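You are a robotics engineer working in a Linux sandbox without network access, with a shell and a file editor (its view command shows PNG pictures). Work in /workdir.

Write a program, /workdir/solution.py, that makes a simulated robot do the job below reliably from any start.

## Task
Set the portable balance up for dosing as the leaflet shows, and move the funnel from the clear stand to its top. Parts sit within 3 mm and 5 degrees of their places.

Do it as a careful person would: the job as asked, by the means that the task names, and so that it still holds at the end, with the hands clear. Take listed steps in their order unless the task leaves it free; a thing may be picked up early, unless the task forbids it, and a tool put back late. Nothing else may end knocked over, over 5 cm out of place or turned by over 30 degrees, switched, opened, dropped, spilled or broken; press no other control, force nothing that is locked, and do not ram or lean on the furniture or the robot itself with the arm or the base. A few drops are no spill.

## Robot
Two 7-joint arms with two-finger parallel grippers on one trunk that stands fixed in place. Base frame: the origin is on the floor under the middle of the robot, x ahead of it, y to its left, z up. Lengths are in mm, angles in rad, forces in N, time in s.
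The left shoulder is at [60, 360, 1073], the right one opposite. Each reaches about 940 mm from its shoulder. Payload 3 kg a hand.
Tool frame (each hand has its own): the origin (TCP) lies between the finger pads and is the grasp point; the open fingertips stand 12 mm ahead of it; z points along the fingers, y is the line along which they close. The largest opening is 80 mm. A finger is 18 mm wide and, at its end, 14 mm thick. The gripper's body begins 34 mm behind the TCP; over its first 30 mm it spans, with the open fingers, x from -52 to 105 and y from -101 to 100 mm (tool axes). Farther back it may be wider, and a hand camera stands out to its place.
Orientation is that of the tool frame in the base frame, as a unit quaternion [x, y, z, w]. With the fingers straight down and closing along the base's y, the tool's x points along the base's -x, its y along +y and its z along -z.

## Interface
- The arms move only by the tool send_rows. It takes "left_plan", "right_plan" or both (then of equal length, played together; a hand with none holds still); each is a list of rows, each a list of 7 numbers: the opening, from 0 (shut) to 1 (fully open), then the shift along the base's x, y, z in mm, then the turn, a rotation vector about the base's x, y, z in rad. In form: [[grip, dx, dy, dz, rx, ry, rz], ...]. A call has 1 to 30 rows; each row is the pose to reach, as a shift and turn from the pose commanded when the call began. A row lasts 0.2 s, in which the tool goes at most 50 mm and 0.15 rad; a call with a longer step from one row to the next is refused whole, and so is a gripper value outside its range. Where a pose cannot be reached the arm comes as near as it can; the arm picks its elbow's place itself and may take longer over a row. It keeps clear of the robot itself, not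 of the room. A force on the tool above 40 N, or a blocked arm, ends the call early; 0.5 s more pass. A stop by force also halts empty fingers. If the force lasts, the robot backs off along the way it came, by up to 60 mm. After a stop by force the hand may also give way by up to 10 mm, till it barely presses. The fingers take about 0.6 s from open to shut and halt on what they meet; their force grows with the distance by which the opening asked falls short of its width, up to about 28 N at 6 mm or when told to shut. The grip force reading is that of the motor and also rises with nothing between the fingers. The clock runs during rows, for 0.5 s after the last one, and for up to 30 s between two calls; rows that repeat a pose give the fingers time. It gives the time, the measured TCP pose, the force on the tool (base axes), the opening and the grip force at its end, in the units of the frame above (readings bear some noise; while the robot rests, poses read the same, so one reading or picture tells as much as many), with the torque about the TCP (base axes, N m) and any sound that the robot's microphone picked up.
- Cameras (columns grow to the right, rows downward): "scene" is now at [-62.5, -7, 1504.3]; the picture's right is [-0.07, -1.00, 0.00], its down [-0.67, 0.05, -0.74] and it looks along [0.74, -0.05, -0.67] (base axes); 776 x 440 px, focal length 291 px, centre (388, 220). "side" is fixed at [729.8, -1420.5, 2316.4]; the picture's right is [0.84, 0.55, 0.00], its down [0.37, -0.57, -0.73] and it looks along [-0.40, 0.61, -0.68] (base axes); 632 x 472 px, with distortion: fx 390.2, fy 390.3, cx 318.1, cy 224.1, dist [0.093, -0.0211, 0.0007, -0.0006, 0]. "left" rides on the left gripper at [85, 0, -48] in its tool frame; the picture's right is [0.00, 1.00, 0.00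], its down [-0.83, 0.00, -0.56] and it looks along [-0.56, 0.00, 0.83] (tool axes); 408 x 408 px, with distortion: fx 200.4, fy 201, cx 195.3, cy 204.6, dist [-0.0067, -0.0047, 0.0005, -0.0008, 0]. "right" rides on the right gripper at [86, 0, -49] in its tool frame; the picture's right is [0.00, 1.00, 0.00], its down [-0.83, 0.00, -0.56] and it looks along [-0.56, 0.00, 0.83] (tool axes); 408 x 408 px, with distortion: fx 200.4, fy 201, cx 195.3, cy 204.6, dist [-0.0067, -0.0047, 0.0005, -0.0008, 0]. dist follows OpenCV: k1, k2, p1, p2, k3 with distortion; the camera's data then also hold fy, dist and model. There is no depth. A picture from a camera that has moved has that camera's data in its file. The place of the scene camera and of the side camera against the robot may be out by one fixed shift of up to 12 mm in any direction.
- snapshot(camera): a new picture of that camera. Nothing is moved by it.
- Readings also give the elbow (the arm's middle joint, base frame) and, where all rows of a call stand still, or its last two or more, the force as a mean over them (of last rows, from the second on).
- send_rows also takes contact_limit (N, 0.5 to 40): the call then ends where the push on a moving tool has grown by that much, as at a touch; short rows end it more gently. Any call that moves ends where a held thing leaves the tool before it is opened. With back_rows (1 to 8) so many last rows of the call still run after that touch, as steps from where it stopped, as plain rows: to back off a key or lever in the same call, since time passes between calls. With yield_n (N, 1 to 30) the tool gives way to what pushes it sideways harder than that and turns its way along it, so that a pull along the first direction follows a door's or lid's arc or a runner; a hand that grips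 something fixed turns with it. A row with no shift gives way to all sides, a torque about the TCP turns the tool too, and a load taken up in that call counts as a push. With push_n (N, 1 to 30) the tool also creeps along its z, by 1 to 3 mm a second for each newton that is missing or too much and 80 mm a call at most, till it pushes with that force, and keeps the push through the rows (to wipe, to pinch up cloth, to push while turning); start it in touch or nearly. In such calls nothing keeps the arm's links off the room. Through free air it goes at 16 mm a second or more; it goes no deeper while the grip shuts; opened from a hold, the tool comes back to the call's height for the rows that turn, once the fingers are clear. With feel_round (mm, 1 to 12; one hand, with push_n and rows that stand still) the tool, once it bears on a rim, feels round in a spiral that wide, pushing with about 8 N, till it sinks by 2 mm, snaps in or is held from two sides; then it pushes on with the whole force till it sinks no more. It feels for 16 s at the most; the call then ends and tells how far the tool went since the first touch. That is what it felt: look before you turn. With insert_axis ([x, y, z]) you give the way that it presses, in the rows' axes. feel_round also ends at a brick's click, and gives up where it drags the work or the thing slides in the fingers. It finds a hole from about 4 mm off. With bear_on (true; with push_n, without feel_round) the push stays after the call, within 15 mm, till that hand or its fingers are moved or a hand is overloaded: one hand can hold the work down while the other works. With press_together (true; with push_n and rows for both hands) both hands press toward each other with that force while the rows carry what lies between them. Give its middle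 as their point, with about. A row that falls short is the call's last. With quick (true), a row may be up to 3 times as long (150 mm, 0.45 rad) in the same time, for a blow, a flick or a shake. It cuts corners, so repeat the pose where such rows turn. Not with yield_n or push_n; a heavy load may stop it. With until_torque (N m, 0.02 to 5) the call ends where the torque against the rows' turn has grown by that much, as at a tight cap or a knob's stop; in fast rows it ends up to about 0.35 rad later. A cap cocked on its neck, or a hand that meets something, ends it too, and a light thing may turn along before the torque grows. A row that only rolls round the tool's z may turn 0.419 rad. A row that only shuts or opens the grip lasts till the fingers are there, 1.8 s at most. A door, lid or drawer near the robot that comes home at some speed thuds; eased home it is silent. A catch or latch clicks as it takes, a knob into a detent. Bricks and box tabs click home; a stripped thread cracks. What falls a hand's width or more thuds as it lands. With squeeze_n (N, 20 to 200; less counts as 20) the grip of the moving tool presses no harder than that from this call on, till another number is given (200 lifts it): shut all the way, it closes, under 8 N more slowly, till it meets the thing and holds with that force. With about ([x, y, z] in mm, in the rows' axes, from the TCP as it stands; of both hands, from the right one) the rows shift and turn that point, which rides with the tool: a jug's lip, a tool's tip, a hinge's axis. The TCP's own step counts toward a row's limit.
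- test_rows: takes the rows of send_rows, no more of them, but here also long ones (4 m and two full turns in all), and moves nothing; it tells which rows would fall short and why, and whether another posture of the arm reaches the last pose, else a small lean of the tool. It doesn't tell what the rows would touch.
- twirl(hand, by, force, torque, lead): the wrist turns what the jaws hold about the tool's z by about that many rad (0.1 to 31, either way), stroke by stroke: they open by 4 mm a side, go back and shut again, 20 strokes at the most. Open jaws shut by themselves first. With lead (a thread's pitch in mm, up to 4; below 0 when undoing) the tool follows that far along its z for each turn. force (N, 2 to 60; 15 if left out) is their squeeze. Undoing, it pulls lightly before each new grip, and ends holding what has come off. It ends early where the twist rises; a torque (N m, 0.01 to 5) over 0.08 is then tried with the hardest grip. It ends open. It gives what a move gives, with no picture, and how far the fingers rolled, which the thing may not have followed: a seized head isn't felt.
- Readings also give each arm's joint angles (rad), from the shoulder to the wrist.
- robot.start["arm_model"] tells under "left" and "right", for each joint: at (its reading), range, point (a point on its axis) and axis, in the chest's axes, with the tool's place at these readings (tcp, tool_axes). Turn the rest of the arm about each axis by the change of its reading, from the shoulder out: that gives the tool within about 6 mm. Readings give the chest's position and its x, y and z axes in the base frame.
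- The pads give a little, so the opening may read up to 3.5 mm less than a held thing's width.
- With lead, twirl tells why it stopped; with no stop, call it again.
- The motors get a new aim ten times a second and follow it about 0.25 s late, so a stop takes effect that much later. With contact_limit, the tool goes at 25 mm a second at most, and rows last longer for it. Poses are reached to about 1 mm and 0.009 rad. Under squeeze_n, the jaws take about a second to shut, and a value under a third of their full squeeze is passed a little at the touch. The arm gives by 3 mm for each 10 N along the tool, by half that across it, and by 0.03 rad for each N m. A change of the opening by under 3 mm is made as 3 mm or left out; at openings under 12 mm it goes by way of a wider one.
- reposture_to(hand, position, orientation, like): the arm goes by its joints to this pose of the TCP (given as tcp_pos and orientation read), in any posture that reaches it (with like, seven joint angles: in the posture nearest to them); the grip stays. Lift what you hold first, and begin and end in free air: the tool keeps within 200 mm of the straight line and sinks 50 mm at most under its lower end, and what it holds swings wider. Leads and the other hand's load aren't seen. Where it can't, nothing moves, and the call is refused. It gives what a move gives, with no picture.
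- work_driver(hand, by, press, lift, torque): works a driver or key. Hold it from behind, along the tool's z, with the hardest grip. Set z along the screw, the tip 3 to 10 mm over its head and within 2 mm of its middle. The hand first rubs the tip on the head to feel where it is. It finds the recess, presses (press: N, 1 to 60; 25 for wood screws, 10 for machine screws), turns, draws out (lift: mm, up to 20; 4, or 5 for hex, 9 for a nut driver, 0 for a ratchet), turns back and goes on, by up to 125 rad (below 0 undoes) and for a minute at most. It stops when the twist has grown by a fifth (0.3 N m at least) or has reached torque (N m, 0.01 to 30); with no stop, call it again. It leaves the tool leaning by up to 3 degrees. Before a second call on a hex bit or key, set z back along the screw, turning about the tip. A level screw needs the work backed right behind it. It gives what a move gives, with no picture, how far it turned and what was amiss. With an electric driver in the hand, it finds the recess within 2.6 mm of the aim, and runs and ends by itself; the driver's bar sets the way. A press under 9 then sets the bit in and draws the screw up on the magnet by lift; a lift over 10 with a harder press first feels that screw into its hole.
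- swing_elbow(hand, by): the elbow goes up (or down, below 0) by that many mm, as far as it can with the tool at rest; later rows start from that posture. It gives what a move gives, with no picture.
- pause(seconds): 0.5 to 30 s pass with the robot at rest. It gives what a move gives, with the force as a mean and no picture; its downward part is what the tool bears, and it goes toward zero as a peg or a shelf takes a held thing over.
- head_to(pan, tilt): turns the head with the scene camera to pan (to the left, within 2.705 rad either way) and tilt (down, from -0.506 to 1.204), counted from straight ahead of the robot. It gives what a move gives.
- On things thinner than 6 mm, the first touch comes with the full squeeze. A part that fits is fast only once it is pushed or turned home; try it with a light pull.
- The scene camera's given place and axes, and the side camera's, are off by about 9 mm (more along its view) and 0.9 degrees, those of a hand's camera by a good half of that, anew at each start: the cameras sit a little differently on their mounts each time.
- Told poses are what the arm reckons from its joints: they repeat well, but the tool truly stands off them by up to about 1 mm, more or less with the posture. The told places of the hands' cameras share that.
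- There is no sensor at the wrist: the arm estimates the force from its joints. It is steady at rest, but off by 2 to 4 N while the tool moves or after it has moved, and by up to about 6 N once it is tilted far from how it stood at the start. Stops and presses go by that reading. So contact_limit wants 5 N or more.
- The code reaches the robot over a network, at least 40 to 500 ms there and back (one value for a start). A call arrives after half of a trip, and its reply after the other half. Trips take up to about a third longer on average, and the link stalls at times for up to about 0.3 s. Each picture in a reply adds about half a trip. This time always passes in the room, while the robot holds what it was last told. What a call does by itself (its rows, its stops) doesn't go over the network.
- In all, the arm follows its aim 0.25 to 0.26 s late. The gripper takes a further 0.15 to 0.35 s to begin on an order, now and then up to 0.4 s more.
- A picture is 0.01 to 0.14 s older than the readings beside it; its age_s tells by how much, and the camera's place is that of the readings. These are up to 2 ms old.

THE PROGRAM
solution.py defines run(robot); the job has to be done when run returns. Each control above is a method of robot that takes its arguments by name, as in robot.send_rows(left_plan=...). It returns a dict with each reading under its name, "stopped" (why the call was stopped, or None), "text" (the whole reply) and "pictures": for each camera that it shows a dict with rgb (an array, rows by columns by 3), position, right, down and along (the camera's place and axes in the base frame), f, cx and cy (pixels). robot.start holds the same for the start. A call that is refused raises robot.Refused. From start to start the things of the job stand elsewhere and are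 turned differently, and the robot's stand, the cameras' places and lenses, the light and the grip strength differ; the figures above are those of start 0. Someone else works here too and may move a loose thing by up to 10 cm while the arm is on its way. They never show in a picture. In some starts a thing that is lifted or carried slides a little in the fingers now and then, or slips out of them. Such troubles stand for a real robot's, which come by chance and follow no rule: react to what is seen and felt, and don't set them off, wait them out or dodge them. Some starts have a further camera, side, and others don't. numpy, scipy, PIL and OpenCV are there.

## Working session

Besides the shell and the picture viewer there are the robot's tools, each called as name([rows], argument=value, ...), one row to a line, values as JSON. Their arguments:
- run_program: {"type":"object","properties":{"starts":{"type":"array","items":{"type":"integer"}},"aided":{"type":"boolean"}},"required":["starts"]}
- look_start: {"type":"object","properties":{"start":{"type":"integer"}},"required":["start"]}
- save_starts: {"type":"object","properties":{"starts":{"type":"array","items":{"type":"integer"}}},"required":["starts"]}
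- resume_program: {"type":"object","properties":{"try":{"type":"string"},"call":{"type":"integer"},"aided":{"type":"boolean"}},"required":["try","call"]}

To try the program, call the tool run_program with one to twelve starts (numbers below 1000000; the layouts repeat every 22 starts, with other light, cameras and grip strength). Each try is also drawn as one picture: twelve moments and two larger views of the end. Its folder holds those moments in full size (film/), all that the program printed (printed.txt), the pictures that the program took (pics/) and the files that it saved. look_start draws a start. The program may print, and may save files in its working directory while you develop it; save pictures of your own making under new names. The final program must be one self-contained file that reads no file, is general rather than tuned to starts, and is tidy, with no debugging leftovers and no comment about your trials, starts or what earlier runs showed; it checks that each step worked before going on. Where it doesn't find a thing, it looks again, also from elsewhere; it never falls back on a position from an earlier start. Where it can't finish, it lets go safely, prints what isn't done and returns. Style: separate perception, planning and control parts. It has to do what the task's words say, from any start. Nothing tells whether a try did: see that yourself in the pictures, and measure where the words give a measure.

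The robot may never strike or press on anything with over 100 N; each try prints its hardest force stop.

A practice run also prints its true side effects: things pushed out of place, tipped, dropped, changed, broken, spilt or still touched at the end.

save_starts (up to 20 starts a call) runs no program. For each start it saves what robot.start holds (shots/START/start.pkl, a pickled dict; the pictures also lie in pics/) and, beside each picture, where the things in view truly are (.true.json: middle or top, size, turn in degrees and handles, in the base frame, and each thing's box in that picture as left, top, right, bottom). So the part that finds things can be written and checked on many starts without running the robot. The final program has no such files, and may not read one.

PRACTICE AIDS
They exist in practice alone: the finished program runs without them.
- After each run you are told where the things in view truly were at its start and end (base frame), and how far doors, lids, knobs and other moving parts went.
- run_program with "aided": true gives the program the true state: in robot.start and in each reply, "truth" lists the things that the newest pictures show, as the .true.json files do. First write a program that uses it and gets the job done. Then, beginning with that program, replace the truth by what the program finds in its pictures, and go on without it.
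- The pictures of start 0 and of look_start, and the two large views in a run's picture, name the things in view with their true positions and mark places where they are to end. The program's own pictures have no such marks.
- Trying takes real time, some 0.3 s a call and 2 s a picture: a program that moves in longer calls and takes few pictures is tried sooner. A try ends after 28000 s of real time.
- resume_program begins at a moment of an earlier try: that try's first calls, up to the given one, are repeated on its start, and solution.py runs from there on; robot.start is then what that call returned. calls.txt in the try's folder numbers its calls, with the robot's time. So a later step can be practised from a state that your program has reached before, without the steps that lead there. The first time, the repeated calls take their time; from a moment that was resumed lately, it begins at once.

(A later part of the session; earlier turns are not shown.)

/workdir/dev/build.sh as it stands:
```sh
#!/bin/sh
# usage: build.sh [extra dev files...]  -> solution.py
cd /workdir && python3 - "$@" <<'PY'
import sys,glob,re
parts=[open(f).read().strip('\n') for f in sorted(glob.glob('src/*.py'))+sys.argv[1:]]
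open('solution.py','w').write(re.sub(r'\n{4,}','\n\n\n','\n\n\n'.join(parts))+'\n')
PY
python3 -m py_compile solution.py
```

View /workdir/runs/065_start6615/film.png

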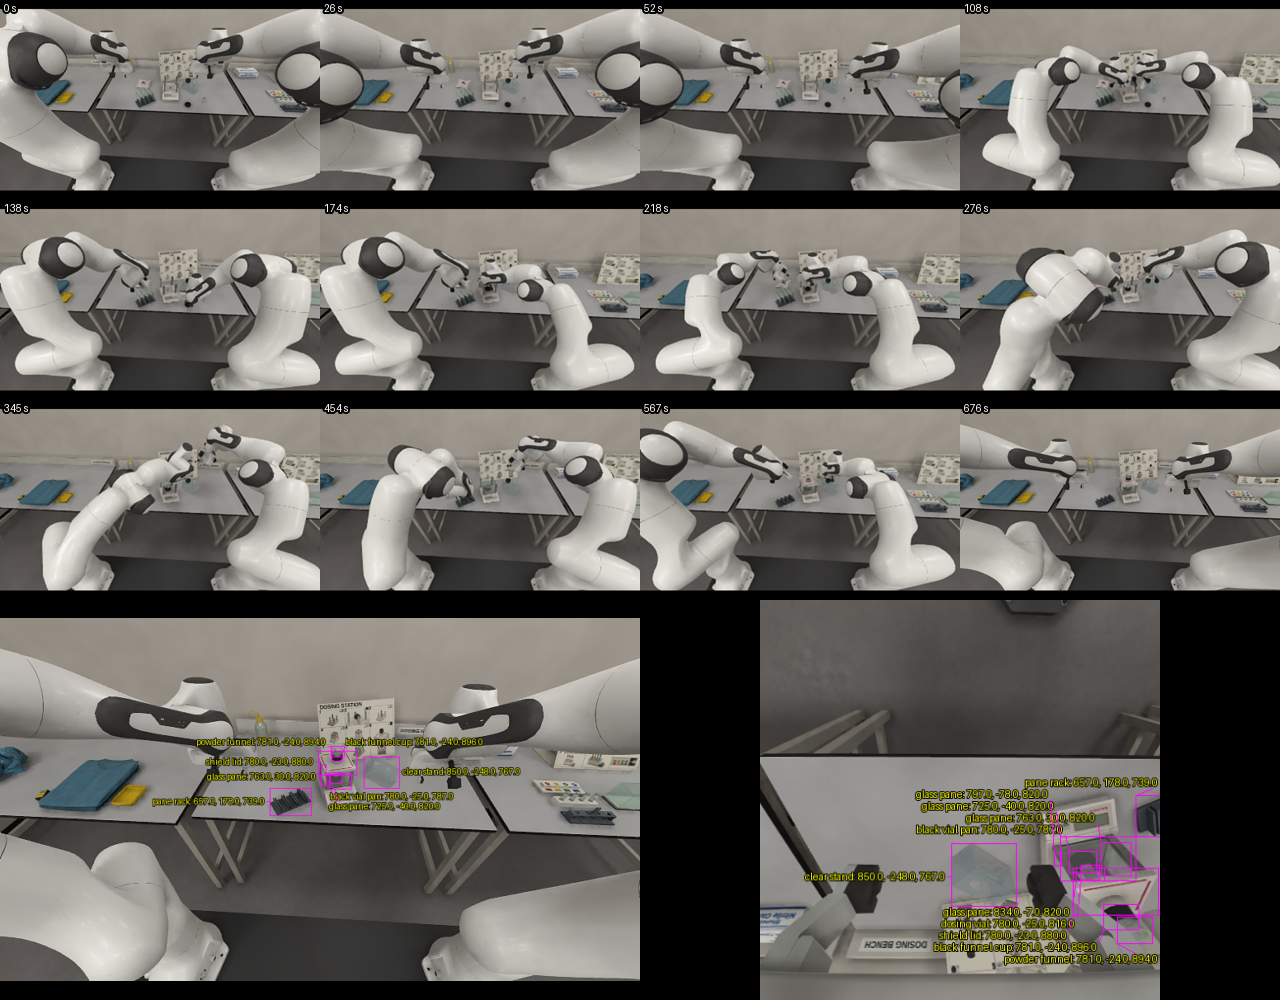

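View /workdir/runs/065_start6608/film.png

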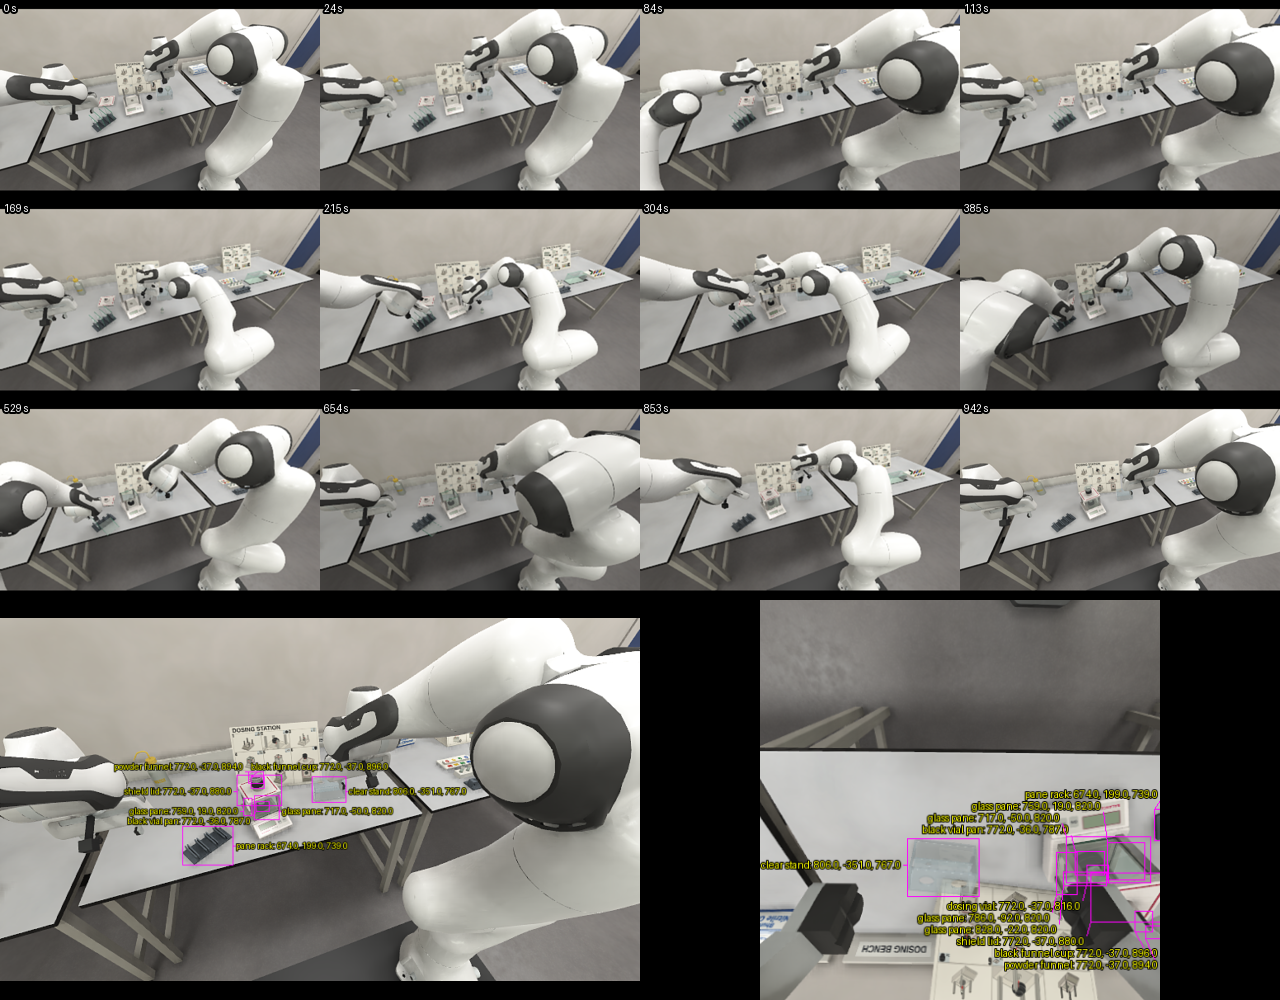

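```bash
cd /workdir && cp solution.py dev/solution_065_final.py && cat src/g_control.py src/h_job.py
```

```text
# ======================================================================================
# Control
# ======================================================================================

MOST_ROWS = 30
GENTLE_CONTACT, FIRM_CONTACT = 7.0, 12.0


class Trouble(Exception):
    """A step went wrong, and may be tried again."""


class Stuck(Exception):
    """The job can't be finished."""


class Arm:
    """One arm: what it was last told and what it last reported."""

    def __init__(self, robot, side):
        self.robot, self.side = robot, side
        start = robot.start
        chest = frame(start["chest position"], np.array(start["chest axes"]).T)
        self.reach = Reach(side, apply(chest, start["arm_model"][side]["point"][0]))
        self.read(start)
        self.aim, self.opening = self.pose, self.width
        self.load = None

    def read(self, reply):
        def reading(name):
            return np.array(reply[f"{self.side}_{name}"], float)
        self.pose = frame(reading("tcp_pos"), Rotation.from_quat(reading("orientation")).as_matrix())
        self.width, self.force, self.elbow = float(reading("grip_width")), reading("ft_force"), reading("elbow")

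    def row_to(self, pose):
        return [float(v) for v in (self.opening / FULL_OPENING, *(pose - self.aim)[:3, 3],
                                   *rotvec(pose[:3, :3] @ self.aim[:3, :3].T))]

    def bodies(self):
        wrist, _ = self.reach.wrist_and_elbow(self.pose)
        return [Thing(hand_shape(round(self.width)), self.pose), forearm_thing(wrist, self.elbow)]

    @property
    def lost_load(self):
        return self.load is not None and not GRIPS[self.load.thing.shape].is_met_by(self.width)

    def can_follow(self, path):
        """Asks the robot whether its joints allow the path, from the posture that the arm is in."""
        rows = np.array([self.row_to(pose) for pose in path[::-1][::len(path) // MOST_ROWS + 1][::-1]])
        for last, row in zip(rows, rows[1:]):
            if np.linalg.norm(row[4:] - last[4:]) > np.pi:
                row[4:] -= 2 * np.pi * unit(row[4:])
        return "fall short" not in self.robot.test_rows(**{f"{self.side}_plan": rows.tolist()})["text"]

    def feel_to(self, pose, step, limit=GENTLE_CONTACT):
        """Moves along a line, easing in and out. Tells whether it got there without meeting anything."""
        path = self.reach.line(self.aim, pose, step, max(step / 4, 1))
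        ease_in = self.reach.line(self.aim, path[0], step / 2, max(step / 8, 1))[:-1]
        return drive({self: ease_in + path + path[-1:]}, limit)

    def move_to(self, pose, step=5.0, limit=FIRM_CONTACT):
        if not self.feel_to(pose, step, limit):
            raise Trouble(f"the {self.side} arm met something")

    def settle(self, pose):
        """Moves to the pose, and takes out what is left between it and the measured one."""
        self.move_to(pose)
        for _ in range(3):
            miss = twist_between(self.pose, pose)
            if np.linalg.norm(miss[:3]) < 0.6 and np.degrees(np.linalg.norm(miss[3:])) < 0.25:
                break
            self.move_to(nudged(self.aim, miss))

    def set_opening(self, opening):
        self.opening = float(np.clip(opening, 0, FULL_OPENING))
        drive({self: [self.aim] * 3})


def drive(paths, limit=None, push=None):
    """Takes each arm through its poses, one a row and all together, till the force has grown by the
    limit, or keeping up a push along the fingers. Tells whether they got there."""
    options = {name: value for name, value in (("contact_limit", limit), ("push_n", push)) if value}
    length = max(map(len, paths.values()))
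    paths = {arm: list(path) + [path[-1]] * (length - len(path)) for arm, path in paths.items()}
    robot = next(iter(paths)).robot
    for first in range(0, length, MOST_ROWS):
        parts = {arm: path[first:first + MOST_ROWS] for arm, path in paths.items()}
        plans = {f"{arm.side}_plan": [arm.row_to(pose) for pose in part] for arm, part in parts.items()}
        try:
            reply = robot.send_rows(**plans, **options)
        except robot.Refused as refusal:
            raise Trouble(f"a move was refused: {refusal}") from refusal
        arrived = not reply["stopped"]
        for arm, part in parts.items():
            arm.read(reply)
            miss = twist_between(arm.pose, part[-1])
            on_aim = np.linalg.norm(miss[:3]) < 12 and np.linalg.norm(miss[3:]) < 0.08
            arm.aim = part[-1] if on_aim and not reply["stopped"] and not push else arm.pose
            arrived &= on_aim
            if arm.lost_load:
                raise Trouble(f"the {arm.load.thing.shape.name} slipped out of the fingers")
        if not arrived:
            return False
    return True


# ======================================================================================
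# The job
# ======================================================================================

# Each look of a survey: the point aimed at (x, and y toward the arm's own side), the distance, the
# heading (toward that side) and the pitch.
SURVEYS = (((740, 230, 400, 0, 20), (770, 90, 400, -35, 34), (760, 130, 340, -85, 38),
            (790, 170, 400, -140, 14), (780, 260, 330, -185, 4), (690, 210, 330, -185, 22)),
           ((680, 330, 300, -180, 10), (860, 320, 360, -10, 40), (860, 130, 380, -25, 42), (660, 80, 340, -40, 20)))
PARKING_PLACES = ((500, 330, 300), (380, 660, 300))
# The heading and the pitch of each look at the place where a thing was lost.
LOOKS_ROUND = ((75, 28), (30, 15), (-10, 34), (-55, 40), (-100, 38), (-145, 30), (-190, 25))
# Where a part is tried, one place after the other, till it enters its seat: ahead and to the left.
SIDESTEPS = ((0, 0), (1.3, 0), (-1.3, 0), (0, 1.2), (0, -1.2), (2.5, 0), (-2.5, 0), (0, 0))
POST_SQUEEZE = 12.0
DRAG_PUSH = 8.0
ATTEMPTS = 12


class Job:
    def __init__(self, robot):
        self.robot = robot
        self.arms = [Arm(robot, side) for side in SIDE_SIGN]
        self.scene = Scene()
        self.balance_home = None
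        self.transfer = None

    def partner(self, arm):
        return self.arms[1 - self.arms.index(arm)]

    def arm_for(self, transfer):
        return next(arm for arm in self.arms if arm.reach is transfer.reach)

    def arms_by_nearness(self, thing):
        return sorted(self.arms, key=lambda arm: np.linalg.norm(arm.reach.shoulder - thing.position))

    # ---- moving and looking

    def look(self, arm):
        picture = self.robot.snapshot(camera=arm.side)["pictures"][arm.side]
        blockers = [Thing(hand_shape(round(arm.width), False), arm.pose), *self.partner(arm).bodies()]
        return View(arm.side, picture, self.scene.mounts[arm.side], blockers)

    def try_travel(self, arm, pose):
        """Takes the arm to the pose, if there is a clear way that it can follow."""
        pace = (28, 6) if arm.load else (42, 7.5)
        arm.aim = arm.pose
        paths = clear_paths(arm.reach, arm.aim, pose, max(arm.width, arm.opening), arm.load,
                            self.scene.obstacles(), self.partner(arm).bodies(), *pace)
        path = next(filter(arm.can_follow, itertools.islice(paths, 12)), None)
        if path and not drive({arm: path + path[-1:]}):
            raise Trouble(f"the {arm.side} arm was stopped on its way")
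        return path is not None

    def travel(self, arm, pose):
        """Takes the arm to the pose. Tells whether the other arm could stay where it was."""
        if self.try_travel(arm, pose):
            return True
        for place in PARKING_PLACES:
            if self.try_park(self.partner(arm), *place) and self.try_travel(arm, pose):
                return False
        raise Trouble(f"the {arm.side} arm has no clear way")

    def try_park(self, arm, x, y, height):
        return self.try_travel(arm, frame((x, arm.reach.sign * y, self.scene.bench + height), tool_turn(0, 0)))

    def park(self, arm):
        if not any(self.try_park(arm, *place) for place in PARKING_PLACES):
            raise Trouble(f"the {arm.side} arm has no clear way back")

    def survey(self, arm, looks):
        views, sign = [], arm.reach.sign
        arm.opening = FULL_OPENING
        for x, y, away, heading, pitch in looks:
            self.travel(arm, looking_at(np.array([x, sign * y, self.scene.bench]), away, sign * heading, pitch))
            views.append(self.look(arm))
        self.park(arm)
        return views

    def look_round(self, arm, thing):
        """Views of the place where the thing was, from all sides that the arm can get to."""
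        target, arm.opening = np.array([*thing.position[:2], self.scene.bench + 30]), FULL_OPENING
        poses = [looking_at(target, 340, arm.reach.sign * heading, pitch) for heading, pitch in LOOKS_ROUND]
        views = [self.look(arm) for pose in poses if arm.reach.allows(pose, SPARE_REACH) and self.try_travel(arm, pose)]
        self.park(arm)
        return views

    def find_everything(self):
        views = []
        for looks in SURVEYS:
            for arm in self.arms:
                views += self.survey(arm, looks)
            self.scene.calibrate(views)
            if all([self.scene.seek(views, thing) for thing in list(self.scene.unfound)]):
                self.balance_home = self.scene.balance.pose
                return
        raise Stuck("the " + ", ".join(thing.shape.name for thing in self.scene.unfound) + " could not be found")

    def find_again(self, thing, views=()):
        """Seeks a thing that is not where it was: in the views at hand, then from elsewhere."""
        if views and self.scene.seek(views, thing):
            return
        arm, partner = self.arms_by_nearness(thing)
        self.rise(arm)
        self.park(partner)
        if self.scene.seek(self.look_round(arm, thing), thing):
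            return
        for looks in SURVEYS:
            for seeker in (arm, partner):
                if self.scene.seek(self.survey(seeker, looks), thing):
                    return
        raise Stuck(f"the {thing.shape.name} could not be found again")

    def rise(self, arm):
        """Goes straight up till the fingertips, or the foot of what they hold, are over everything loose."""
        lowest = (arm.pose @ arm.load.in_hand)[2, 3] if arm.load else arm.pose[2, 3] - 15
        by = max(self.scene.bench + CRUISING_HEIGHT - lowest, 0)
        if by > 1:
            arm.move_to(raised(arm.aim, by), 20, None)

    # ---- the balance

    def locate_balance(self):
        views = [self.look(arm) for arm in self.arms]
        if not self.scene.confirm(views, self.scene.balance):
            self.find_again(self.scene.balance, views)

    def bring_balance_into_reach(self):
        """Slides the balance a little by its two front posts, if a pane's slots are out of reach."""
        scene, balance = self.scene, self.scene.balance
        reach = self.arms_by_nearness(scene.waiting[PANE][0])[0].reach
        spare, wanted = pane_reach(reach, balance.pose), AMPLE_REACH - 8 if scene.waiting[PAN] else SPARE_REACH
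        if spare > wanted:
            return
        goal = plan_balance_move(reach, balance, self.balance_home, scene.beside(*scene.company(balance)))
        if pane_reach(reach, goal) < max(spare + 5, wanted):
            return
        grasps = {arm: post_grasp(arm.reach.sign, 15) for arm in self.arms}
        for arm, grasp in grasps.items():
            self.rise(arm)
            self.park(arm)
        for arm, grasp in grasps.items():
            arm.opening = 36
            self.travel(arm, raised(balance.pose @ grasp, 60))
        views = [self.look(arm) for arm in self.arms]
        if not scene.confirm(views, balance):
            raise Trouble("the balance is not where it was")
        drive({arm: arm.reach.line(arm.aim, raised(balance.pose @ grasp, 30), 10) for arm, grasp in grasps.items()})
        if not drive({arm: arm.reach.line(arm.aim, balance.pose @ grasp, 4) for arm, grasp in grasps.items()},
                     GENTLE_CONTACT):
            raise Trouble("a finger met something at the balance's posts")
        for arm in self.arms:
            arm.opening = POST_SQUEEZE
        drive({arm: [arm.aim] * 5 for arm in self.arms})
        for _ in range(ATTEMPTS):
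            steps = sliding(balance.pose, goal, 4)
            arrived = drive({arm: [step @ grasp for step in steps] for arm, grasp in grasps.items()}, 25)
            scene.move(balance, balance_between(*[arm.pose for arm in self.arms], balance.position[2]))
            if arrived:
                break
        for arm in self.arms:
            arm.opening = 36
        drive({arm: [arm.aim] * 5 for arm in self.arms})
        drive({arm: arm.reach.line(arm.aim, raised(arm.aim, 60), 12) for arm in self.arms})
        self.locate_balance()
        for arm in self.arms:
            self.park(arm)

    # ---- one part

    def post_observer(self, arm, transfer, seat):
        """Sets the other hand's camera where it sees the part enter its seat."""
        observer, scene = self.partner(arm), self.scene
        hover = raised(transfer.goal, seat.depth + HOVER_GAP)
        to_fetch = [] if arm.load else [transfer.source, raised(transfer.source, CRUISING_HEIGHT)]
        poses = [pose @ transfer.grasp for pose in (hover, transfer.goal, *to_fetch)]
        worker = [body for pose in poses for body in arm_bodies(arm.reach, pose, GRIPS[seat.part].opening)]
        sights = apply(hover, np.vstack([solid.skin for solid in seat.part.solids]))
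        sights = sights[sights[:, 2] < poses[0][2, 3] - 10]
        posts = view_poses(observer.reach, hover[:3, 3], arm.reach.angles(poses[0])[0], sights, scene.obstacles(),
                           worker + arm.bodies())
        observer.opening = FULL_OPENING
        if not any(self.try_travel(observer, post) for post in itertools.islice(posts, 10)):
            raise Trouble("there is no place to watch from")

    def sight(self, arm, part):
        if not self.scene.confirm([self.look(arm)], part):
            raise Trouble(f"the {part.shape.name} is not where it was")

    def go_over(self, arm, transfer):
        part = transfer.part
        part.pose, arm.opening = transfer.source, GRIPS[part.shape].opening
        gap = max(self.scene.bench + CRUISING_HEIGHT - part.position[2] - part.shape.height, 30)
        self.travel(arm, raised(part.pose @ transfer.grasp, grasp_depth(part.shape, transfer.grasp) + gap))

    def pick_up(self, arm, transfer):
        """Takes the part from above, looking at it again and again on the way down."""
        scene, part, grip = self.scene, transfer.part, GRIPS[transfer.part.shape]
        just_over = grasp_depth(part.shape, transfer.grasp) + 10
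        self.sight(arm, part)
        arm.move_to(raised(part.pose @ transfer.grasp, just_over), 15, None)
        self.sight(arm, part)
        arm.settle(raised(part.pose @ transfer.grasp, just_over))
        arm.move_to(raised(arm.aim, -just_over), 4, GENTLE_CONTACT)
        scene.confirm([self.look(arm)], part)
        load = Load(part, inverse(transfer.grasp), inverse(arm.pose) @ part.pose)
        transfer.source = part.pose = arm.pose @ load.in_hand
        arm.set_opening(0)
        if not grip.is_met_by(arm.width):
            raise Trouble(f"the {part.shape.name} was not between the fingers")
        scene.waiting[part.shape].remove(part)
        arm.load = load
        arm.move_to(raised(arm.aim, 30), 5)
        self.rise(arm)

    def pinch(self, arm, transfer):
        """Takes a tumbled pane by one of its long edges."""
        scene, pane, grasp, skew = self.scene, transfer.part, transfer.grasp, transfer.skew
        pane.pose, arm.opening = transfer.source, pinch_opening(grasp, skew) + PINCH_PLAY
        self.park(self.partner(arm))
        self.travel(arm, pinch_poses(pane.pose, grasp, skew)[0] @ frame(-45 * Z))
        self.sight(arm, pane)
        tools = pinch_poses(pane.pose, grasp, skew)
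        arm.settle(tools[0] @ frame(-32 * Z))
        if not arm.feel_to(arm.aim @ frame(37 * Z), 3) and distance(arm.pose, tools[0]) > 8:
            raise Trouble("a finger met something beside the pane")
        arm.set_opening(max(pinch_opening(grasp, max(abs(skew) - WEDGED_SWING, 0)), 13))
        swing = [arm.aim @ inverse(tools[0]) @ tool for tool in tools + tools[-1:]]
        if not drive({arm: swing}):
            arm.move_to(swing[-1])
        arm.set_opening(0)
        if not GRIPS[PANE].is_met_by(arm.width):
            raise Trouble("the pane was not between the fingers")
        scene.waiting[PANE].remove(pane)
        arm.load = Load(pane, inverse(grasp), inverse(grasp), ROUGHLY_KNOWN)
        transfer.source = nearest_like(PANE, scene.free_slots()[0], arm.pose @ inverse(grasp))
        arm.move_to(raised(arm.aim, 30), 5)
        self.rise(arm)

    def line_up(self, arm, seat, aside):
        """Brings the held part just over its seat, as both cameras see it, and then aside by a little."""
        scene, load = self.scene, arm.load
        for _ in range(5):
            views = [self.look(arm), self.look(self.partner(arm))]
            if not scene.measure_held(views, load, arm.pose, seat):
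                raise Trouble(f"the {seat.part.name} is not in the hand as it should be")
            hover = raised(nearest_like(seat.part, scene.place_of(seat), load.thing.pose), seat.depth + HOVER_GAP)
            hover = shifted(hover, turn(Z, arm.reach.angles(arm.pose)[0])[:, :2] @ aside)
            miss = twist_between(load.thing.pose, hover)
            if np.less(sizes(miss * (1, 1, 0.3, 1, 1, 1)), seat.play).all():
                break
            arm.settle(hover @ inverse(load.in_hand))

    def put_in(self, arm, transfer, seat, watched):
        """Carries the held part to its seat and lowers it in, with the other hand's camera watching."""
        scene, load = self.scene, arm.load

        def height():
            return (arm.pose @ load.in_hand)[2, 3] - scene.place_of(seat)[2, 3]

        arrival = raised(nearest_like(seat.part, scene.place_of(seat), transfer.goal), seat.depth + ARRIVAL_GAP)
        high = raised(arrival, max(scene.bench + CRUISING_HEIGHT - arrival[2, 3], 0))
        if not self.travel(arm, high @ inverse(load.in_hand)) or not watched:
            self.post_observer(arm, transfer, seat)
        arm.move_to(arrival @ inverse(load.in_hand))
        for aside in SIDESTEPS:
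            self.line_up(arm, seat, aside)
            top = arm.aim
            if arm.feel_to(raised(top, -min(height(), HOVER_GAP + 8)), 1.5) and height() > 1:
                arm.feel_to(raised(arm.aim, -height()), 3, 10)
            if height() < min(seat.depth / 2.4, 5):
                return
            arm.move_to(top)
        raise Trouble(f"the {seat.part.name} would not go in")

    def set_down(self, arm, place):
        """Puts the held part down by feel, where it waits again."""
        in_hand = arm.load.in_hand
        self.rise(arm)
        self.travel(arm, raised(place, self.scene.bench + CRUISING_HEIGHT - place[2, 3]) @ inverse(in_hand))
        arm.move_to(raised(place, 60) @ inverse(in_hand), 15, None)
        for aside in SIDESTEPS:
            arm.settle(shifted(raised(place, 30), place[:3, :2] @ aside) @ inverse(in_hand))
            arm.feel_to(raised(arm.aim, -30), 3)
            if (arm.pose @ in_hand)[2, 3] < place[2, 3] + 12:
                break
        part = self.let_go(arm)
        part.pose = upright((*part.position[:2], place[2, 3]), yaw_of(part.pose))
        self.scene.waiting[part.shape].append(part)
        self.rise(arm)

    def let_go(self, arm):
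        """Opens the fingers and draws them off the part, which is handed back."""
        load, arm.load = arm.load, None
        part = load.thing
        part.pose = arm.pose @ load.in_hand
        arm.set_opening(GRIPS[part.shape].opening)
        arm.feel_to(raised(arm.aim, grasp_depth(part.shape, inverse(load.taken)) + 35), 5, FIRM_CONTACT)
        return part

    def check_seat(self, part, seat):
        """Looks whether the part sits right, and notes it if so. Tells whether it is at the seat at all."""
        miss = self.scene.measure_seated([self.look(arm) for arm in self.arms], part, seat)
        if np.less(miss, np.minimum(3 * np.array(seat.play), TOLERANCE)).all():
            self.scene.seated[seat] = part
        return np.isfinite(miss).all()

    def drag(self, thing, plan):
        """Draws a thing that can't be taken where it lies along under the fingertips, and finds it again."""
        arm = self.arms_by_nearness(thing)[0]
        drag = plan(arm.reach, thing, self.scene)
        if not drag:
            raise Stuck(f"the {thing.shape.name} can't be taken where it lies")
        self.park(self.partner(arm))
        arm.opening = drag.opening
        self.travel(arm, raised(drag.poses[0], 40))
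        self.sight(arm, thing)
        if not arm.feel_to(raised(drag.poses[0], -8), 3):
            way = [pose for a, b in zip(drag.poses, drag.poses[1:]) for pose in arm.reach.line(a, b, 6, 5)]
            for first in range(0, len(way), MOST_ROWS):
                sunk = (arm.aim - drag.poses[0])[2, 3]
                drive({arm: [raised(pose, sunk) for pose in way[first:first + MOST_ROWS]]}, push=DRAG_PUSH)
            thing.pose = drag.poses[-1] @ inverse(drag.poses[0]) @ thing.pose
        arm.feel_to(raised(arm.aim, 40), 10, None)
        arm.opening = FULL_OPENING
        self.rise(arm)
        self.find_again(thing, [self.look(arm)])

    # ---- the whole

    def advance(self, seat):
        """Takes the next step toward filling the seat."""
        scene, self.transfer = self.scene, None
        if seat.part in (PAN, PANE) and len(scene.waiting[PANE]) == len(RACK_SLOTS):
            self.bring_balance_into_reach()
        reaches, tumbled = [arm.reach for arm in self.arms], list(filter(scene.is_tumbled, scene.waiting[seat.part]))
        transfer, whole_way = plan_step(reaches, seat, scene)
        if not transfer and tumbled:
            transfer = plan_pinch(reaches, tumbled[0], scene.place_of(seat), scene)
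        if not transfer and tumbled:
            return self.drag(tumbled[0], plan_pane_drag)
        if not transfer and seat.part is LID:
            return self.drag(scene.waiting[LID][0], plan_lid_drag)
        if not transfer:
            raise Stuck(f"the {seat.part.name} or its place is out of reach")
        arm, self.transfer = self.arm_for(transfer), transfer
        if transfer.part in tumbled:
            self.pinch(arm, transfer)
        elif whole_way:
            self.go_over(arm, transfer)
            self.post_observer(arm, transfer, seat)
            self.pick_up(arm, transfer)
        else:
            self.go_over(arm, transfer)
            self.park(self.partner(arm))
            self.pick_up(arm, transfer)
            return self.set_down(arm, transfer.goal)
        self.put_in(arm, transfer, seat, watched=transfer.part not in tumbled)
        self.check_seat(self.let_go(arm), seat)
        self.rise(arm)
        if seat not in scene.seated:
            raise Trouble(f"the {seat.part.name} does not seem to sit right")

    def free_hands(self):
        """Puts back what is still held, and lifts both hands clear."""
        for arm in self.arms:
            if arm.load and not arm.lost_load:
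                self.set_down(arm, self.transfer.source)
            arm.load = None
            arm.set_opening(max(arm.opening, arm.width + 12))
            self.rise(arm)

    def recover(self, seat):
        """Frees the hands after a step went wrong, and finds out how things lie now."""
        scene, transfer = self.scene, self.transfer
        self.free_hands()
        part = transfer.part if transfer else scene.waiting[seat.part][0]
        arm = self.arm_for(transfer) if transfer else self.arms_by_nearness(part)[0]
        self.locate_balance()
        if part in scene.waiting[part.shape]:
            return self.find_again(part, [self.look(arm)])
        over_seat = np.linalg.norm((arm.pose - scene.place_of(seat))[:2, 3]) < 80
        at_seat = over_seat and self.check_seat(part, seat)
        if seat not in scene.seated:
            scene.waiting[part.shape].append(part)
        if not at_seat:
            part.pose = frame((*arm.pose[:2, 3], transfer.source[2, 3]), transfer.source[:3, :3])
            self.find_again(part)

    def fill(self, seat):
        troubled = False
        for _ in range(ATTEMPTS):
            try:
                if troubled:
                    self.recover(seat)
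                if seat not in self.scene.seated:
                    self.advance(seat)
                troubled = False
            except Trouble as trouble:
                print(f"Trying again, as {trouble}.")
                troubled = True
            if seat in self.scene.seated:
                return
        raise Stuck(f"the {seat.part.name} could not be put in")

    def withdraw(self):
        """Ends with empty hands, clear of everything."""
        for step in (self.free_hands, *(functools.partial(self.park, arm) for arm in self.arms)):
            try:
                step()
            except Trouble as trouble:
                print(f"While withdrawing, {trouble}.")


def run(robot):
    job = Job(robot)
    try:
        job.find_everything()
        for seat in SEATS:
            job.fill(seat)
    except (Stuck, Trouble) as reason:
        print(f"Stopped, as {reason}.")
    job.withdraw()
    undone = [seat.name for seat in SEATS if seat not in job.scene.seated]
    print("Not done: " + "; ".join(undone) if undone else "The balance is set up.")
```

```bash
cd /workdir && cat dev/trace.py; cat dev/x_resume.py | head -60; cat dev/resume.json; cat dev/pr.sh dev/lg.sh; awk '{print}' runs/065_start6615/calls.txt | tr '\n' ';' | sed 's/send_rows/R/g; s/test_rows/t/g; s/snapshot/S/g; s/ s / /g'
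```

```text
# ---- development tracing (not part of the final program)
import time as _time, pickle as _pickle, traceback as _tb
np.set_printoptions(precision=1,suppress=True,linewidth=220)
_LOG=[]; _N=[0]; _EV=[]
def _log(*a): _LOG.append('%d '%_N[0]+' '.join(str(x) for x in a))
def lean_of(pose): return np.degrees(np.arccos(np.clip(pose[2, 2], -1, 1)))
def _p(p): return '(%.1f %.1f %.1f y%.1f l%.1f)'%(*p[:3,3],yaw_of(p),lean_of(p))
class _Robot:
    def __init__(s,r): s._r=r; s.start=r.start; s.Refused=r.Refused; s.truth=None; s.odd=None; s.was={}
    def __getattr__(s,name):
        f=getattr(s._r,name)
        def g(**k):
            _N[0]+=1; rep=f(**k)
            if name=='send_rows':
                for side in('left','right'):
                    if side+'_plan' in k:
                        pl=k[side+'_plan']
                        _log('   rows',side[0],len(pl),np.array(pl[-1][1:4]),'g%.0f'%(pl[-1][0]*80),{a:b for a,b in k.items() if 'plan' not in a} or '','->',np.array(rep[side+'_tcp_pos']),'f',np.array(rep[side+'_ft_force']),'w',rep[side+'_grip_width'],'t',rep['time'],'q7 %s'%','.join('%.0f'%np.degrees(q) for q in rep[side+'_joint angles']),*(['STOP',rep['stopped']] if rep['stopped'] else []))
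                if rep['stopped'] or any(w in rep['text'] for w in ('sound','heard','thud','click','short')): _log('   TEXT',' | '.join(l for l in rep['text'].split('\n') if not l.startswith(('left_','right_','chest','head','time')))[:400])
            if name=='test_rows':
                if 'short' in rep['text']: _log('   TEST',rep['text'][:150])
            elif rep.get('truth'):
                s.truth=rep['truth']; tr=s.truth if isinstance(s.truth,list) else s.truth.get('things',[])
                odd=[(t['name'],t['centre'],t['yaw'],t.get('tilt')) for t in tr if (t.get('tilt') or 0)>8 and 'leaflet' not in t['name']]
                if odd and odd!=s.odd: _log('ODD',odd)
                s.odd=odd
                for t in tr:
                    if t['name'] in ('pane rack','portable balance','clear stand'):
                        c=np.array([*t['centre'],t['yaw']]); o=s.was.setdefault(t['name'],c)
                        if np.abs(c-o).max()>3.5: _log('MOVED',t['name'],c-o); s.was[t['name']]=c
            return rep
        return g
def _wrap(owner,name,show):
    f=owner[name] if isinstance(owner,dict) else getattr(owner,name)
    def g(*a,**k):
        t=_time.process_time(); r=f(*a,**k)
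        try:
            s=show(r,*a,**k)
            if s is not None: _log(name,s,'[%.1fs]'%(_time.process_time()-t))
        except Exception as e: _log(name,'logfail',repr(e))
        return r
    if isinstance(owner,dict): owner[name]=g
    else: setattr(owner,name,g)
_JOB=[None]
def _truth(shape,pose):
    tr=_JOB[0].robot.truth
    if not tr: return ''
    tr=tr if isinstance(tr,list) else tr.get('things',[])
    c=apply(pose,(-30,0,73) if shape is BALANCE else shape.height/2*Z)
    key={'pan':'vial pan','vial':'dosing vial','cup':'funnel cup','funnel':'powder funnel','pane':'glass pane','rack':'pane rack'}.get(shape.name,shape.name)
    m=[t for t in tr if t['name'].endswith(key)]
    if not m: return ''
    t=min(m,key=lambda t:np.linalg.norm(c-t['centre']))
    return ' TRUE %s err %s yaw %s tilt %s'%(t['centre'],c-t['centre'],t['yaw'],t.get('tilt'))
def _ev(kind,views,things,**k): _EV.append(dict(kind=kind,n=_N[0],views=[(v.n,v.camera,v.pose,v.told,[(b.shape.name,getattr(b.shape,'key',None),b.pose) for b in v.blockers]) for v in views],things=[(t.shape.name,t.pose) for t in things if 'bench' not in t.shape.name],**k))
_hs=hand_shape
def hand_shape(o,w=True):
    s=_hs(o,w); s.key=(o,w); return s
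def _look(r,s,arm): r.n=_N[0]
_wrap(Job,'look',_look)
def _seen(r,s,views,t,others=None):
    _ev('seen',views,[t]+[o for o in (others or s.things) if o is not t],mounts=dict(s.mounts),bench=s.bench)
    return '%s %s %s %s%s'%(t.shape.name,r,_p(t.pose),' '.join('%.2f'%support([v],t,others or s.things) for v in views) if len(views)<4 else '%.2f'%support(views,t,others or s.things),_truth(t.shape,t.pose))
_wrap(Scene,'is_seen',_seen)
_wrap(Scene,'calibrate',lambda r,s,v:'%.1f %s'%(s.bench,[twist_between(np.eye(4),m)*[1,1,1,57,57,57] for m in s.mounts.values()]))
_wrap(Scene,'seek',lambda r,s,v,t:'%s %s %s'%(t.shape.name,r,_p(t.pose)))
def _held(r,s,v,load,tool,seat):
    m=twist_between(nearest_like(seat.part,s.place_of(seat),load.thing.pose),load.thing.pose)*[1,1,1,57.3,57.3,57.3]
    sl=(tool@load.in_hand-tool@load.taken)[:3,3]
    return '%s %s off seat %s %s %s'%(seat.part.name,r,m,'SLIDE' if np.linalg.norm(sl)>4 else 'slid',sl)
_wrap(Scene,'measure_held',_held)
_wrap(Scene,'measure_seated',lambda r,s,v,part,seat:'%s %s %s'%(seat.name,None if r is None else np.array(r),twist_between(nearest_like(seat.part,s.place_of(seat),part.pose),part.pose)*[1,1,1,57.3,57.3,57.3]))
_wrap(globals(),'plan_step',lambda r,reaches,seat,scene:_ct((_JOB[0].arm_for(r[0]),r[0]),seat)+' whole %s'%r[1] if r[0] else 'NONE')
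_ct=(lambda r,seat:'%s %s cost %.1f grasp %s pick %s spare %.0f place %s spare %.0f'%(seat.name,r[0].side,r[1].cost,r[1].grasp[:3,3],r[0].reach.angles(r[1].source@r[1].grasp),r[0].reach.spare(r[1].source@r[1].grasp),r[0].reach.angles(r[1].goal@r[1].grasp),r[0].reach.spare(r[1].goal@r[1].grasp)))
_wrap(Job,'post_observer',lambda r,s,arm,*a:'%s %s'%(s.partner(arm).pose[:3,3],s.partner(arm).reach.angles(s.partner(arm).pose)))
_wrap(Job,'try_travel',lambda r,s,arm,pose:None if r else 'NOWAY %s %s %s -> %s %s'%(arm.side,arm.pose[:3,3],arm.reach.angles(arm.pose),pose[:3,3],arm.reach.angles(pose)))
_wrap(globals(),'plan_balance_move',lambda r,reach,*a:'%s %.0f'%(_p(r),pane_reach(reach,r)))
_init=Job.__init__
def _jinit(s,robot): _init(s,robot); _JOB[0]=s
Job.__init__=_jinit
_tinit=Trouble.__init__
def _tr(s,*a): Exception.__init__(s,*a); _log('TROUBLE',*a)
def print(*a): _log('PRINT',*a)
Trouble.__init__=_tr; Stuck.__init__=lambda s,*a:(Exception.__init__(s,*a),_log('TROUBLE STUCK',*a))[0]
_run=run
def run(robot):
    try: _run(_Robot(robot))
    except Exception: _log(_tb.format_exc()); raise
    finally:
        open('log.txt','w').write('\n'.join(_LOG)+'\n'); _pickle.dump(_EV,open('events.pkl','wb'))
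_wrap(globals(),'plan_pinch',lambda r,reaches,pane,place,scene:'%s cost %.1f skew %.0f depth %.0f grasp %s tool %s'%(_JOB[0].arm_for(r).side,r.cost,r.skew,grasp_depth(PANE,r.grasp),r.grasp[:3,3],r.reach.angles(pinch_poses(r.source,r.grasp,r.skew)[0])) if r else 'NONE')
_wrap(Scene,'seek_bench_edge',lambda r,s,v:_p(s.bench_edge))
_wrap(globals(),'plan_pane_drag',lambda g,reach,*a:'%s %d %s %s -> %s %s'%(g.opening,len(g.poses),g.poses[0][:3,3],reach.angles(g.poses[0]),g.poses[-1][:3,3],reach.angles(g.poses[-1])) if g else 'NONE')


# ---- experiment: goes on from the moment after a pane fell (not part of the final program)
import json as _json
_R=_json.load(open('/workdir/dev/resume.json'))
def _restore(job):
    d='/workdir/runs/'+_R['try']; sc=job.scene
    ev=[e for e in _pickle.load(open(d+'/events.pkl','rb')) if e['n']<_R['fell'] and e['things'][0][0]=='pane'][-1]
    sc.mounts,sc.bench,sc.unfound=ev['mounts'],ev['bench'],[]
    by={s.name:s for s in (BALANCE,PAN,VIAL,PANE,LID,CUP,FUNNEL,RACK,STAND)}; sc.waiting[PANE]=[]
    things=[Thing(by[n],p) for n,p in ev['things']]; lost=things[0]
    for t in things:
        if t.shape is STAND: sc.stand.pose=t.pose
        elif t.shape is PANE: sc.waiting[PANE].append(t)
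        else: sc.waiting[t.shape][0].pose=t.pose
    for seat in SEATS:
        try: place=sc.place_of(seat)
        except StopIteration: continue
        for t in list(sc.waiting[seat.part]):
            if distance(t.pose,place)<6: sc.waiting[seat.part].remove(t); sc.seated[seat]=t
    job.balance_home=sc.balance.pose
    return lost
def _run(robot):
    robot.start=dict(robot.start,arm_model=_pickle.load(open('/workdir/shots/0/start.pkl','rb'))['arm_model'])
    job=Job(robot); lost=_restore(job)
    try:
        job.free_hands(); job.find_again(lost,[])
        if _R.get('hook'): return globals()[_R['hook']](job,lost)
        for seat in SEATS:
            if seat.part is PANE and seat not in job.scene.seated: job.fill(seat)
    except (Stuck,Trouble) as r: print('Stopped',r)
    job.withdraw()
{"try":"037_start8","fell":75,"hook":""}
#!/bin/sh
# usage: pr.sh run -> per start: prints, stops, unseen things
for d in /workdir/runs/$1_start*; do echo "${d##*start}: $(grep 'PRINT\|STOP' $d/log.txt | grep -v 'is set up' | sed 's/PRINT //; s/Trying again, as//; s/ rows.*STOP/ STOP/' | cut -c1-${W:-60} | tr '\n' ';' | cut -c1-500)"; done
#!/bin/sh
# usage: lg.sh rundir first last [grep -v pattern]
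awk -v a=$2 -v b=$3 '$1>=a && $1<=b' /workdir/runs/$1/log.txt | sed 's/ \[[0-9.]*s\]//; s/ t [0-9.]* q7 [-0-9.,]*//; s/{.contact_limit.: /{/; s/   */ /g; s/left joints allow[^|]*|//; s/right joints allow[^|]*|//; s/STOP stopped in row/STOP/; s/TRUE \[[^]]*\] //' | grep -v "${4:-NOTHING}" | cut -c1-${W:-170}
1 0.2 t;2 1.9 R;3 2.3 S;4 2.9 t;5 5.2 R;6 5.6 S;7 6.2 t;8 8.7 R;9 9.1 S;10 9.6 t;11 12.3 R;12 12.7 S;13 13.3 t;14 15.9 R;15 16.3 S;16 16.9 t;17 18.6 R;18 19.0 S;19 19.6 t;20 25.7 R;21 26.1 t;22 28.0 R;23 28.3 S;24 28.9 t;25 31.2 R;26 31.6 S;27 32.2 t;28 34.7 R;29 35.0 S;30 35.6 t;31 38.3 R;32 38.7 S;33 39.3 t;34 42.1 R;35 42.5 S;36 43.1 t;37 44.8 R;38 45.1 S;39 45.8 t;40 51.9 R;41 82.2 t;42 83.5 R;43 83.9 t;44 85.2 R;45 85.6 t;46 89.5 R;47 90.0 t;48 93.7 R;49 94.1 S;50 94.7 S;51 96.8 R;52 99.3 R;53 101.6 R;54 105.6 R;55 108.3 R;56 110.4 R;57 110.8 S;58 111.4 S;59 112.3 t;60 115.4 R;61 115.8 t;62 119.9 R;63 122.5 t;64 124.8 R;65 127.2 t;66 130.5 R;67 130.9 S;68 134.4 R;69 134.8 S;70 136.3 R;71 137.6 R;72 138.8 R;73 140.2 R;74 142.6 R;75 143.0 S;76 145.4 R;77 148.1 R;78 150.9 R;79 151.5 t;80 154.4 R;81 159.4 R;82 159.9 S;83 160.4 S;84 164.0 R;85 165.3 R;86 166.6 R;87 167.8 R;88 168.2 S;89 168.8 S;90 172.4 R;91 173.7 R;92 177.0 R;93 177.3 S;94 177.9 S;95 180.5 R;96 183.7 t;97 186.7 R;98 188.8 t;99 191.5 R;100 191.9 S;101 195.0 R;102 195.4 S;103 196.9 R;104 198.2 R;105 201.9 R;106 202.3 S;107 204.4 R;108 207.1 R;109 209.9 R;110 210.3 t;111 214.0 R;112 218.3 R;113 218.7 S;114 219.3 S;115 222.4 R;116 223.7 R;117 224.9 R;118 226.2 R;119 226.6 S;120 227.2 S;121 231.0 R;122 232.7 R;123 234.5 R;124 238.8 R;125 239.2 S;126 239.8 S;127 242.0 R;128 243.8 t;129 247.1 R;130 247.5 t;131 253.6 R;132 256.6 t;133 259.5 R;134 259.8 S;135 262.5 R;136 262.8 S;137 264.4 R;138 267.7 R;139 268.1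 S;140 270.3 R;141 273.0 R;142 275.6 R;143 276.2 t;144 281.9 R;145 283.1 R;146 283.5 S;147 284.1 S;148 287.1 R;149 288.4 R;150 289.7 R;151 290.9 R;152 291.3 S;153 291.9 S;154 295.7 R;155 302.6 R;156 304.1 R;157 306.0 R;158 309.9 R;159 310.2 S;160 310.8 S;161 313.2 t;162 316.3 R;163 319.2 t;164 321.7 R;165 322.1 S;166 324.7 R;167 325.1 S;168 326.7 R;169 329.9 R;170 330.3 S;171 332.3 R;172 335.0 R;173 337.6 R;174 338.1 t;175 344.8 R;176 346.1 R;177 346.4 S;178 347.0 S;179 350.0 R;180 351.2 R;181 351.6 S;182 352.2 S;183 356.0 R;184 362.9 R;185 364.4 R;186 366.2 R;187 370.1 R;188 370.5 S;189 371.1 S;190 372.9 t;191 375.6 R;192 380.0 t;193 383.1 R;194 383.5 S;195 386.0 R;196 386.4 S;197 388.0 R;198 389.3 R;199 390.6 R;200 394.0 R;201 394.4 S;202 396.6 R;203 399.3 R;204 401.9 R;205 402.4 t;206 407.1 R;207 408.4 R;208 408.7 S;209 409.3 S;210 412.4 R;211 413.6 R;212 414.0 S;213 414.6 S;214 418.4 R;215 425.3 R;216 426.8 R;217 428.7 R;218 432.8 R;219 433.1 S;220 433.7 S;221 434.9 t;222 439.0 R;223 443.0 t;224 445.9 R;225 446.2 S;226 448.8 R;227 449.1 S;228 450.7 R;229 454.2 R;230 454.5 S;231 456.7 R;232 459.4 R;233 462.1 R;234 462.5 t;235 465.4 R;236 466.6 R;237 467.0 S;238 467.6 S;239 470.5 R;240 471.8 R;241 472.2 S;242 472.8 S;243 476.4 R;244 483.3 R;245 484.8 R;246 486.5 R;247 490.6 R;248 490.9 S;249 491.5 S;250 495.2 t;251 497.6 R;252 499.7 t;253 501.1 R;254 501.6 S;255 505.1 R;256 505.5 S;257 507.0 R;258 509.5 R;259 509.9 S;260 512.2 R;261 514.9 R;262 517.8 R;263 518.2 t;264 521.5 R;265 522.8 R;266 523.2 S;267 523.7 S;268 527.1 R;269 528.5 R;270 529.7 R;271 531.0 R;272 531.4 S;273 532.0 S;274 535.8 R;275 537.7 R;276 541.0 R;277 541.4 S;278 541.9 S;279 550.2 t;280 553.7 R;281 554.1 t;282 557.8 R;283 559.2 t;284 562.3 R;285 562.6 S;286 565.2 R;287 565.5 S;288 567.0 R;289 568.3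 R;290 569.6 R;291 572.5 R;292 572.9 S;293 575.0 R;294 577.7 R;295 580.0 R;296 580.4 t;297 583.1 R;298 584.4 R;299 584.8 S;300 585.3 S;301 588.7 R;302 590.0 R;303 591.3 R;304 591.7 S;305 592.3 S;306 596.1 R;307 598.2 R;308 600.1 R;309 603.6 R;310 603.9 S;311 604.5 S;312 606.9 t;313 609.5 R;314 612.7 t;315 615.2 R;316 615.7 S;317 618.0 R;318 618.4 S;319 619.9 R;320 621.2 R;321 622.5 R;322 623.7 R;323 626.4 R;324 626.8 S;325 629.4 R;326 632.1 R;327 634.8 R;328 635.2 t;329 638.2 R;330 639.5 R;331 639.9 S;332 640.5 S;333 643.8 R;334 645.0 R;335 646.3 R;336 647.6 R;337 648.0 S;338 648.5 S;339 652.4 R;340 657.6 R;341 659.5 R;342 663.0 R;343 663.3 S;344 663.9 S;345 665.9 R;346 667.6 R;347 668.0 t;348 672.2 R;349 672.6 t;350 675.8 R;
```

```bash
cd /workdir && grep -l "STOP" runs/05[89]_*/log.txt runs/06[0-4]_*/log.txt 2>/dev/null | while read f; do echo "$f: $(grep STOP $f | sed 's/ t [0-9.]* q7 [-0-9.,]*//' | cut -c1-230 | head -3)"; done; dev/build.sh dev/trace.py
```

```text
runs/059_start1114/log.txt: 252    rows l 9 [ 0.  0. 30.] g0 {'contact_limit': 12.0} -> [691.3 211.5 845.1] f [3.9 1.4 0.3] w 0.0 STOP stopped in row 9 (left hand): the held thing left the tool; the commanded pose is now the measured one
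437    rows l 9 [  0.   0. 124.] g0  -> [786.9 135.4 877.2] f [ 2.6  2.9 -0.9] w 12.9 STOP stopped in row 5 (left hand): the held thing left the tool; the commanded pose is now the measured one
runs/061_start2223/log.txt: 275    rows l 9 [ 0.  0. 30.] g0 {'contact_limit': 12.0} -> [876.5 202.5 779. ] f [ 0.3  0.1 -1. ] w 39.7 STOP stopped in row 7 (left hand): the held thing left the tool; the commanded pose is now the measured one
runs/062_start3311/log.txt: 221    rows l 9 [  0.    0.  139.3] g0  -> [697.1 198.1 912.8] f [0.1 0.1 1.4] w 0.0 STOP stopped in row 5 (left hand): the held thing left the tool; the commanded pose is now the measured one
298    rows l 19 [  0.   0. -48.] g0 {'contact_limit': 7.0} -> [699.4 152.5 768.2] f [ 1.2  0.8 -0.2] w 0.0 STOP stopped in row 19 (left hand): the force on the tool changed by as much as was asked; the commanded pose now lies on 
374    rows l 14 [  3.1 -36.9  78.9] g13  -> [635.  157.1 792.2] f [ 1.2 -0.4 -0.3] w 11.8 STOP stopped in row 6 (left hand): the held thing left the tool; the commanded pose is now the measured one
runs/062_start3312/log.txt: 278    rows l 10 [  0.    0.  147.5] g0  -> [882.5 210.2 934.3] f [1.3 0.  1.1] w 3.9 STOP stopped in row 10 (left hand): the held thing left the tool; the commanded pose is now the measured one
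runs/063_start4410/log.txt: 283    rows l 19 [  0.   0. -48.] g0 {'contact_limit': 7.0} -> [821.4 231.1 752.9] f [-2.9  0.7  0.3] w 0.0 STOP stopped in row 18 (left hand): the force on the tool changed by as much as was asked; the commanded pose now lies on 
293    rows l 19 [  0.   0. -48.] g0 {'contact_limit': 7.0} -> [875.3 236.  753.2] f [-2.7 -1.8 -1.3] w 0.0 STOP stopped in row 18 (left hand): the force on the tool changed by as much as was asked; the commanded pose now lies on 
303    rows l 19 [  0.   0. -48.] g0 {'contact_limit': 7.0} -> [886.8 149.8 753.3] f [-3.4 -1.6  0.9] w 0.0 STOP stopped in row 18 (left hand): the force on the tool changed by as much as was asked; the commanded pose now lies on 
runs/063_start4414/log.txt: 277    rows l 19 [  0.   0. -48.] g0 {'contact_limit': 7.0} -> [826.2 158.  753.5] f [-1.  -2.   0.6] w 0.0 STOP stopped in row 18 (left hand): the force on the tool changed by as much as was asked; the commanded pose now lies on 
287    rows l 19 [  0.   0. -48.] g0 {'contact_limit': 7.0} -> [881.3 161.5 753.5] f [ 0.3 -1.5 -0.7] w 0.0 STOP stopped in row 18 (left hand): the force on the tool changed by as much as was asked; the commanded pose now lies on 
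297    rows l 19 [  0.   0. -48.] g0 {'contact_limit': 7.0} -> [899.2 165.8 753.3] f [ 0.3 -1.9 -0.7] w 0.0 STOP stopped in row 18 (left hand): the force on the tool changed by as much as was asked; the commanded pose now lies on 
runs/063_start4418/log.txt: 280    rows l 19 [  0.   0. -48.] g0 {'contact_limit': 7.0} -> [890.9 232.8 752.5] f [1.8 0.2 1.7] w 0.0 STOP stopped in row 18 (left hand): the force on the tool changed by as much as was asked; the commanded pose now lies on the
311    rows l 13 [137.8 295.8   4.5] g0  -> [909.9 260.1 936.2] f [-0.5  0.   2.6] w 27.5 STOP stopped in row 13 (left hand): the held thing left the tool; the commanded pose is now the measured one
337    rows l 9 [ 0.  0. 30.] g0 {'contact_limit': 12.0} -> [914.3 269.3 785.7] f [1.2 1.1 2.2] w 28.0 STOP stopped in row 9 (left hand): the held thing left the tool; the commanded pose is now the measured one
runs/064_start5508/log.txt: 332    rows r 12 [-34.  287.8  21.3] g0  -> [ 789.1 -156.2  953.5] f [ 1.7 -0.9  1.6] w 0.0 STOP stopped in row 7 (right hand): the held thing left the tool; the commanded pose is now the measured one
```

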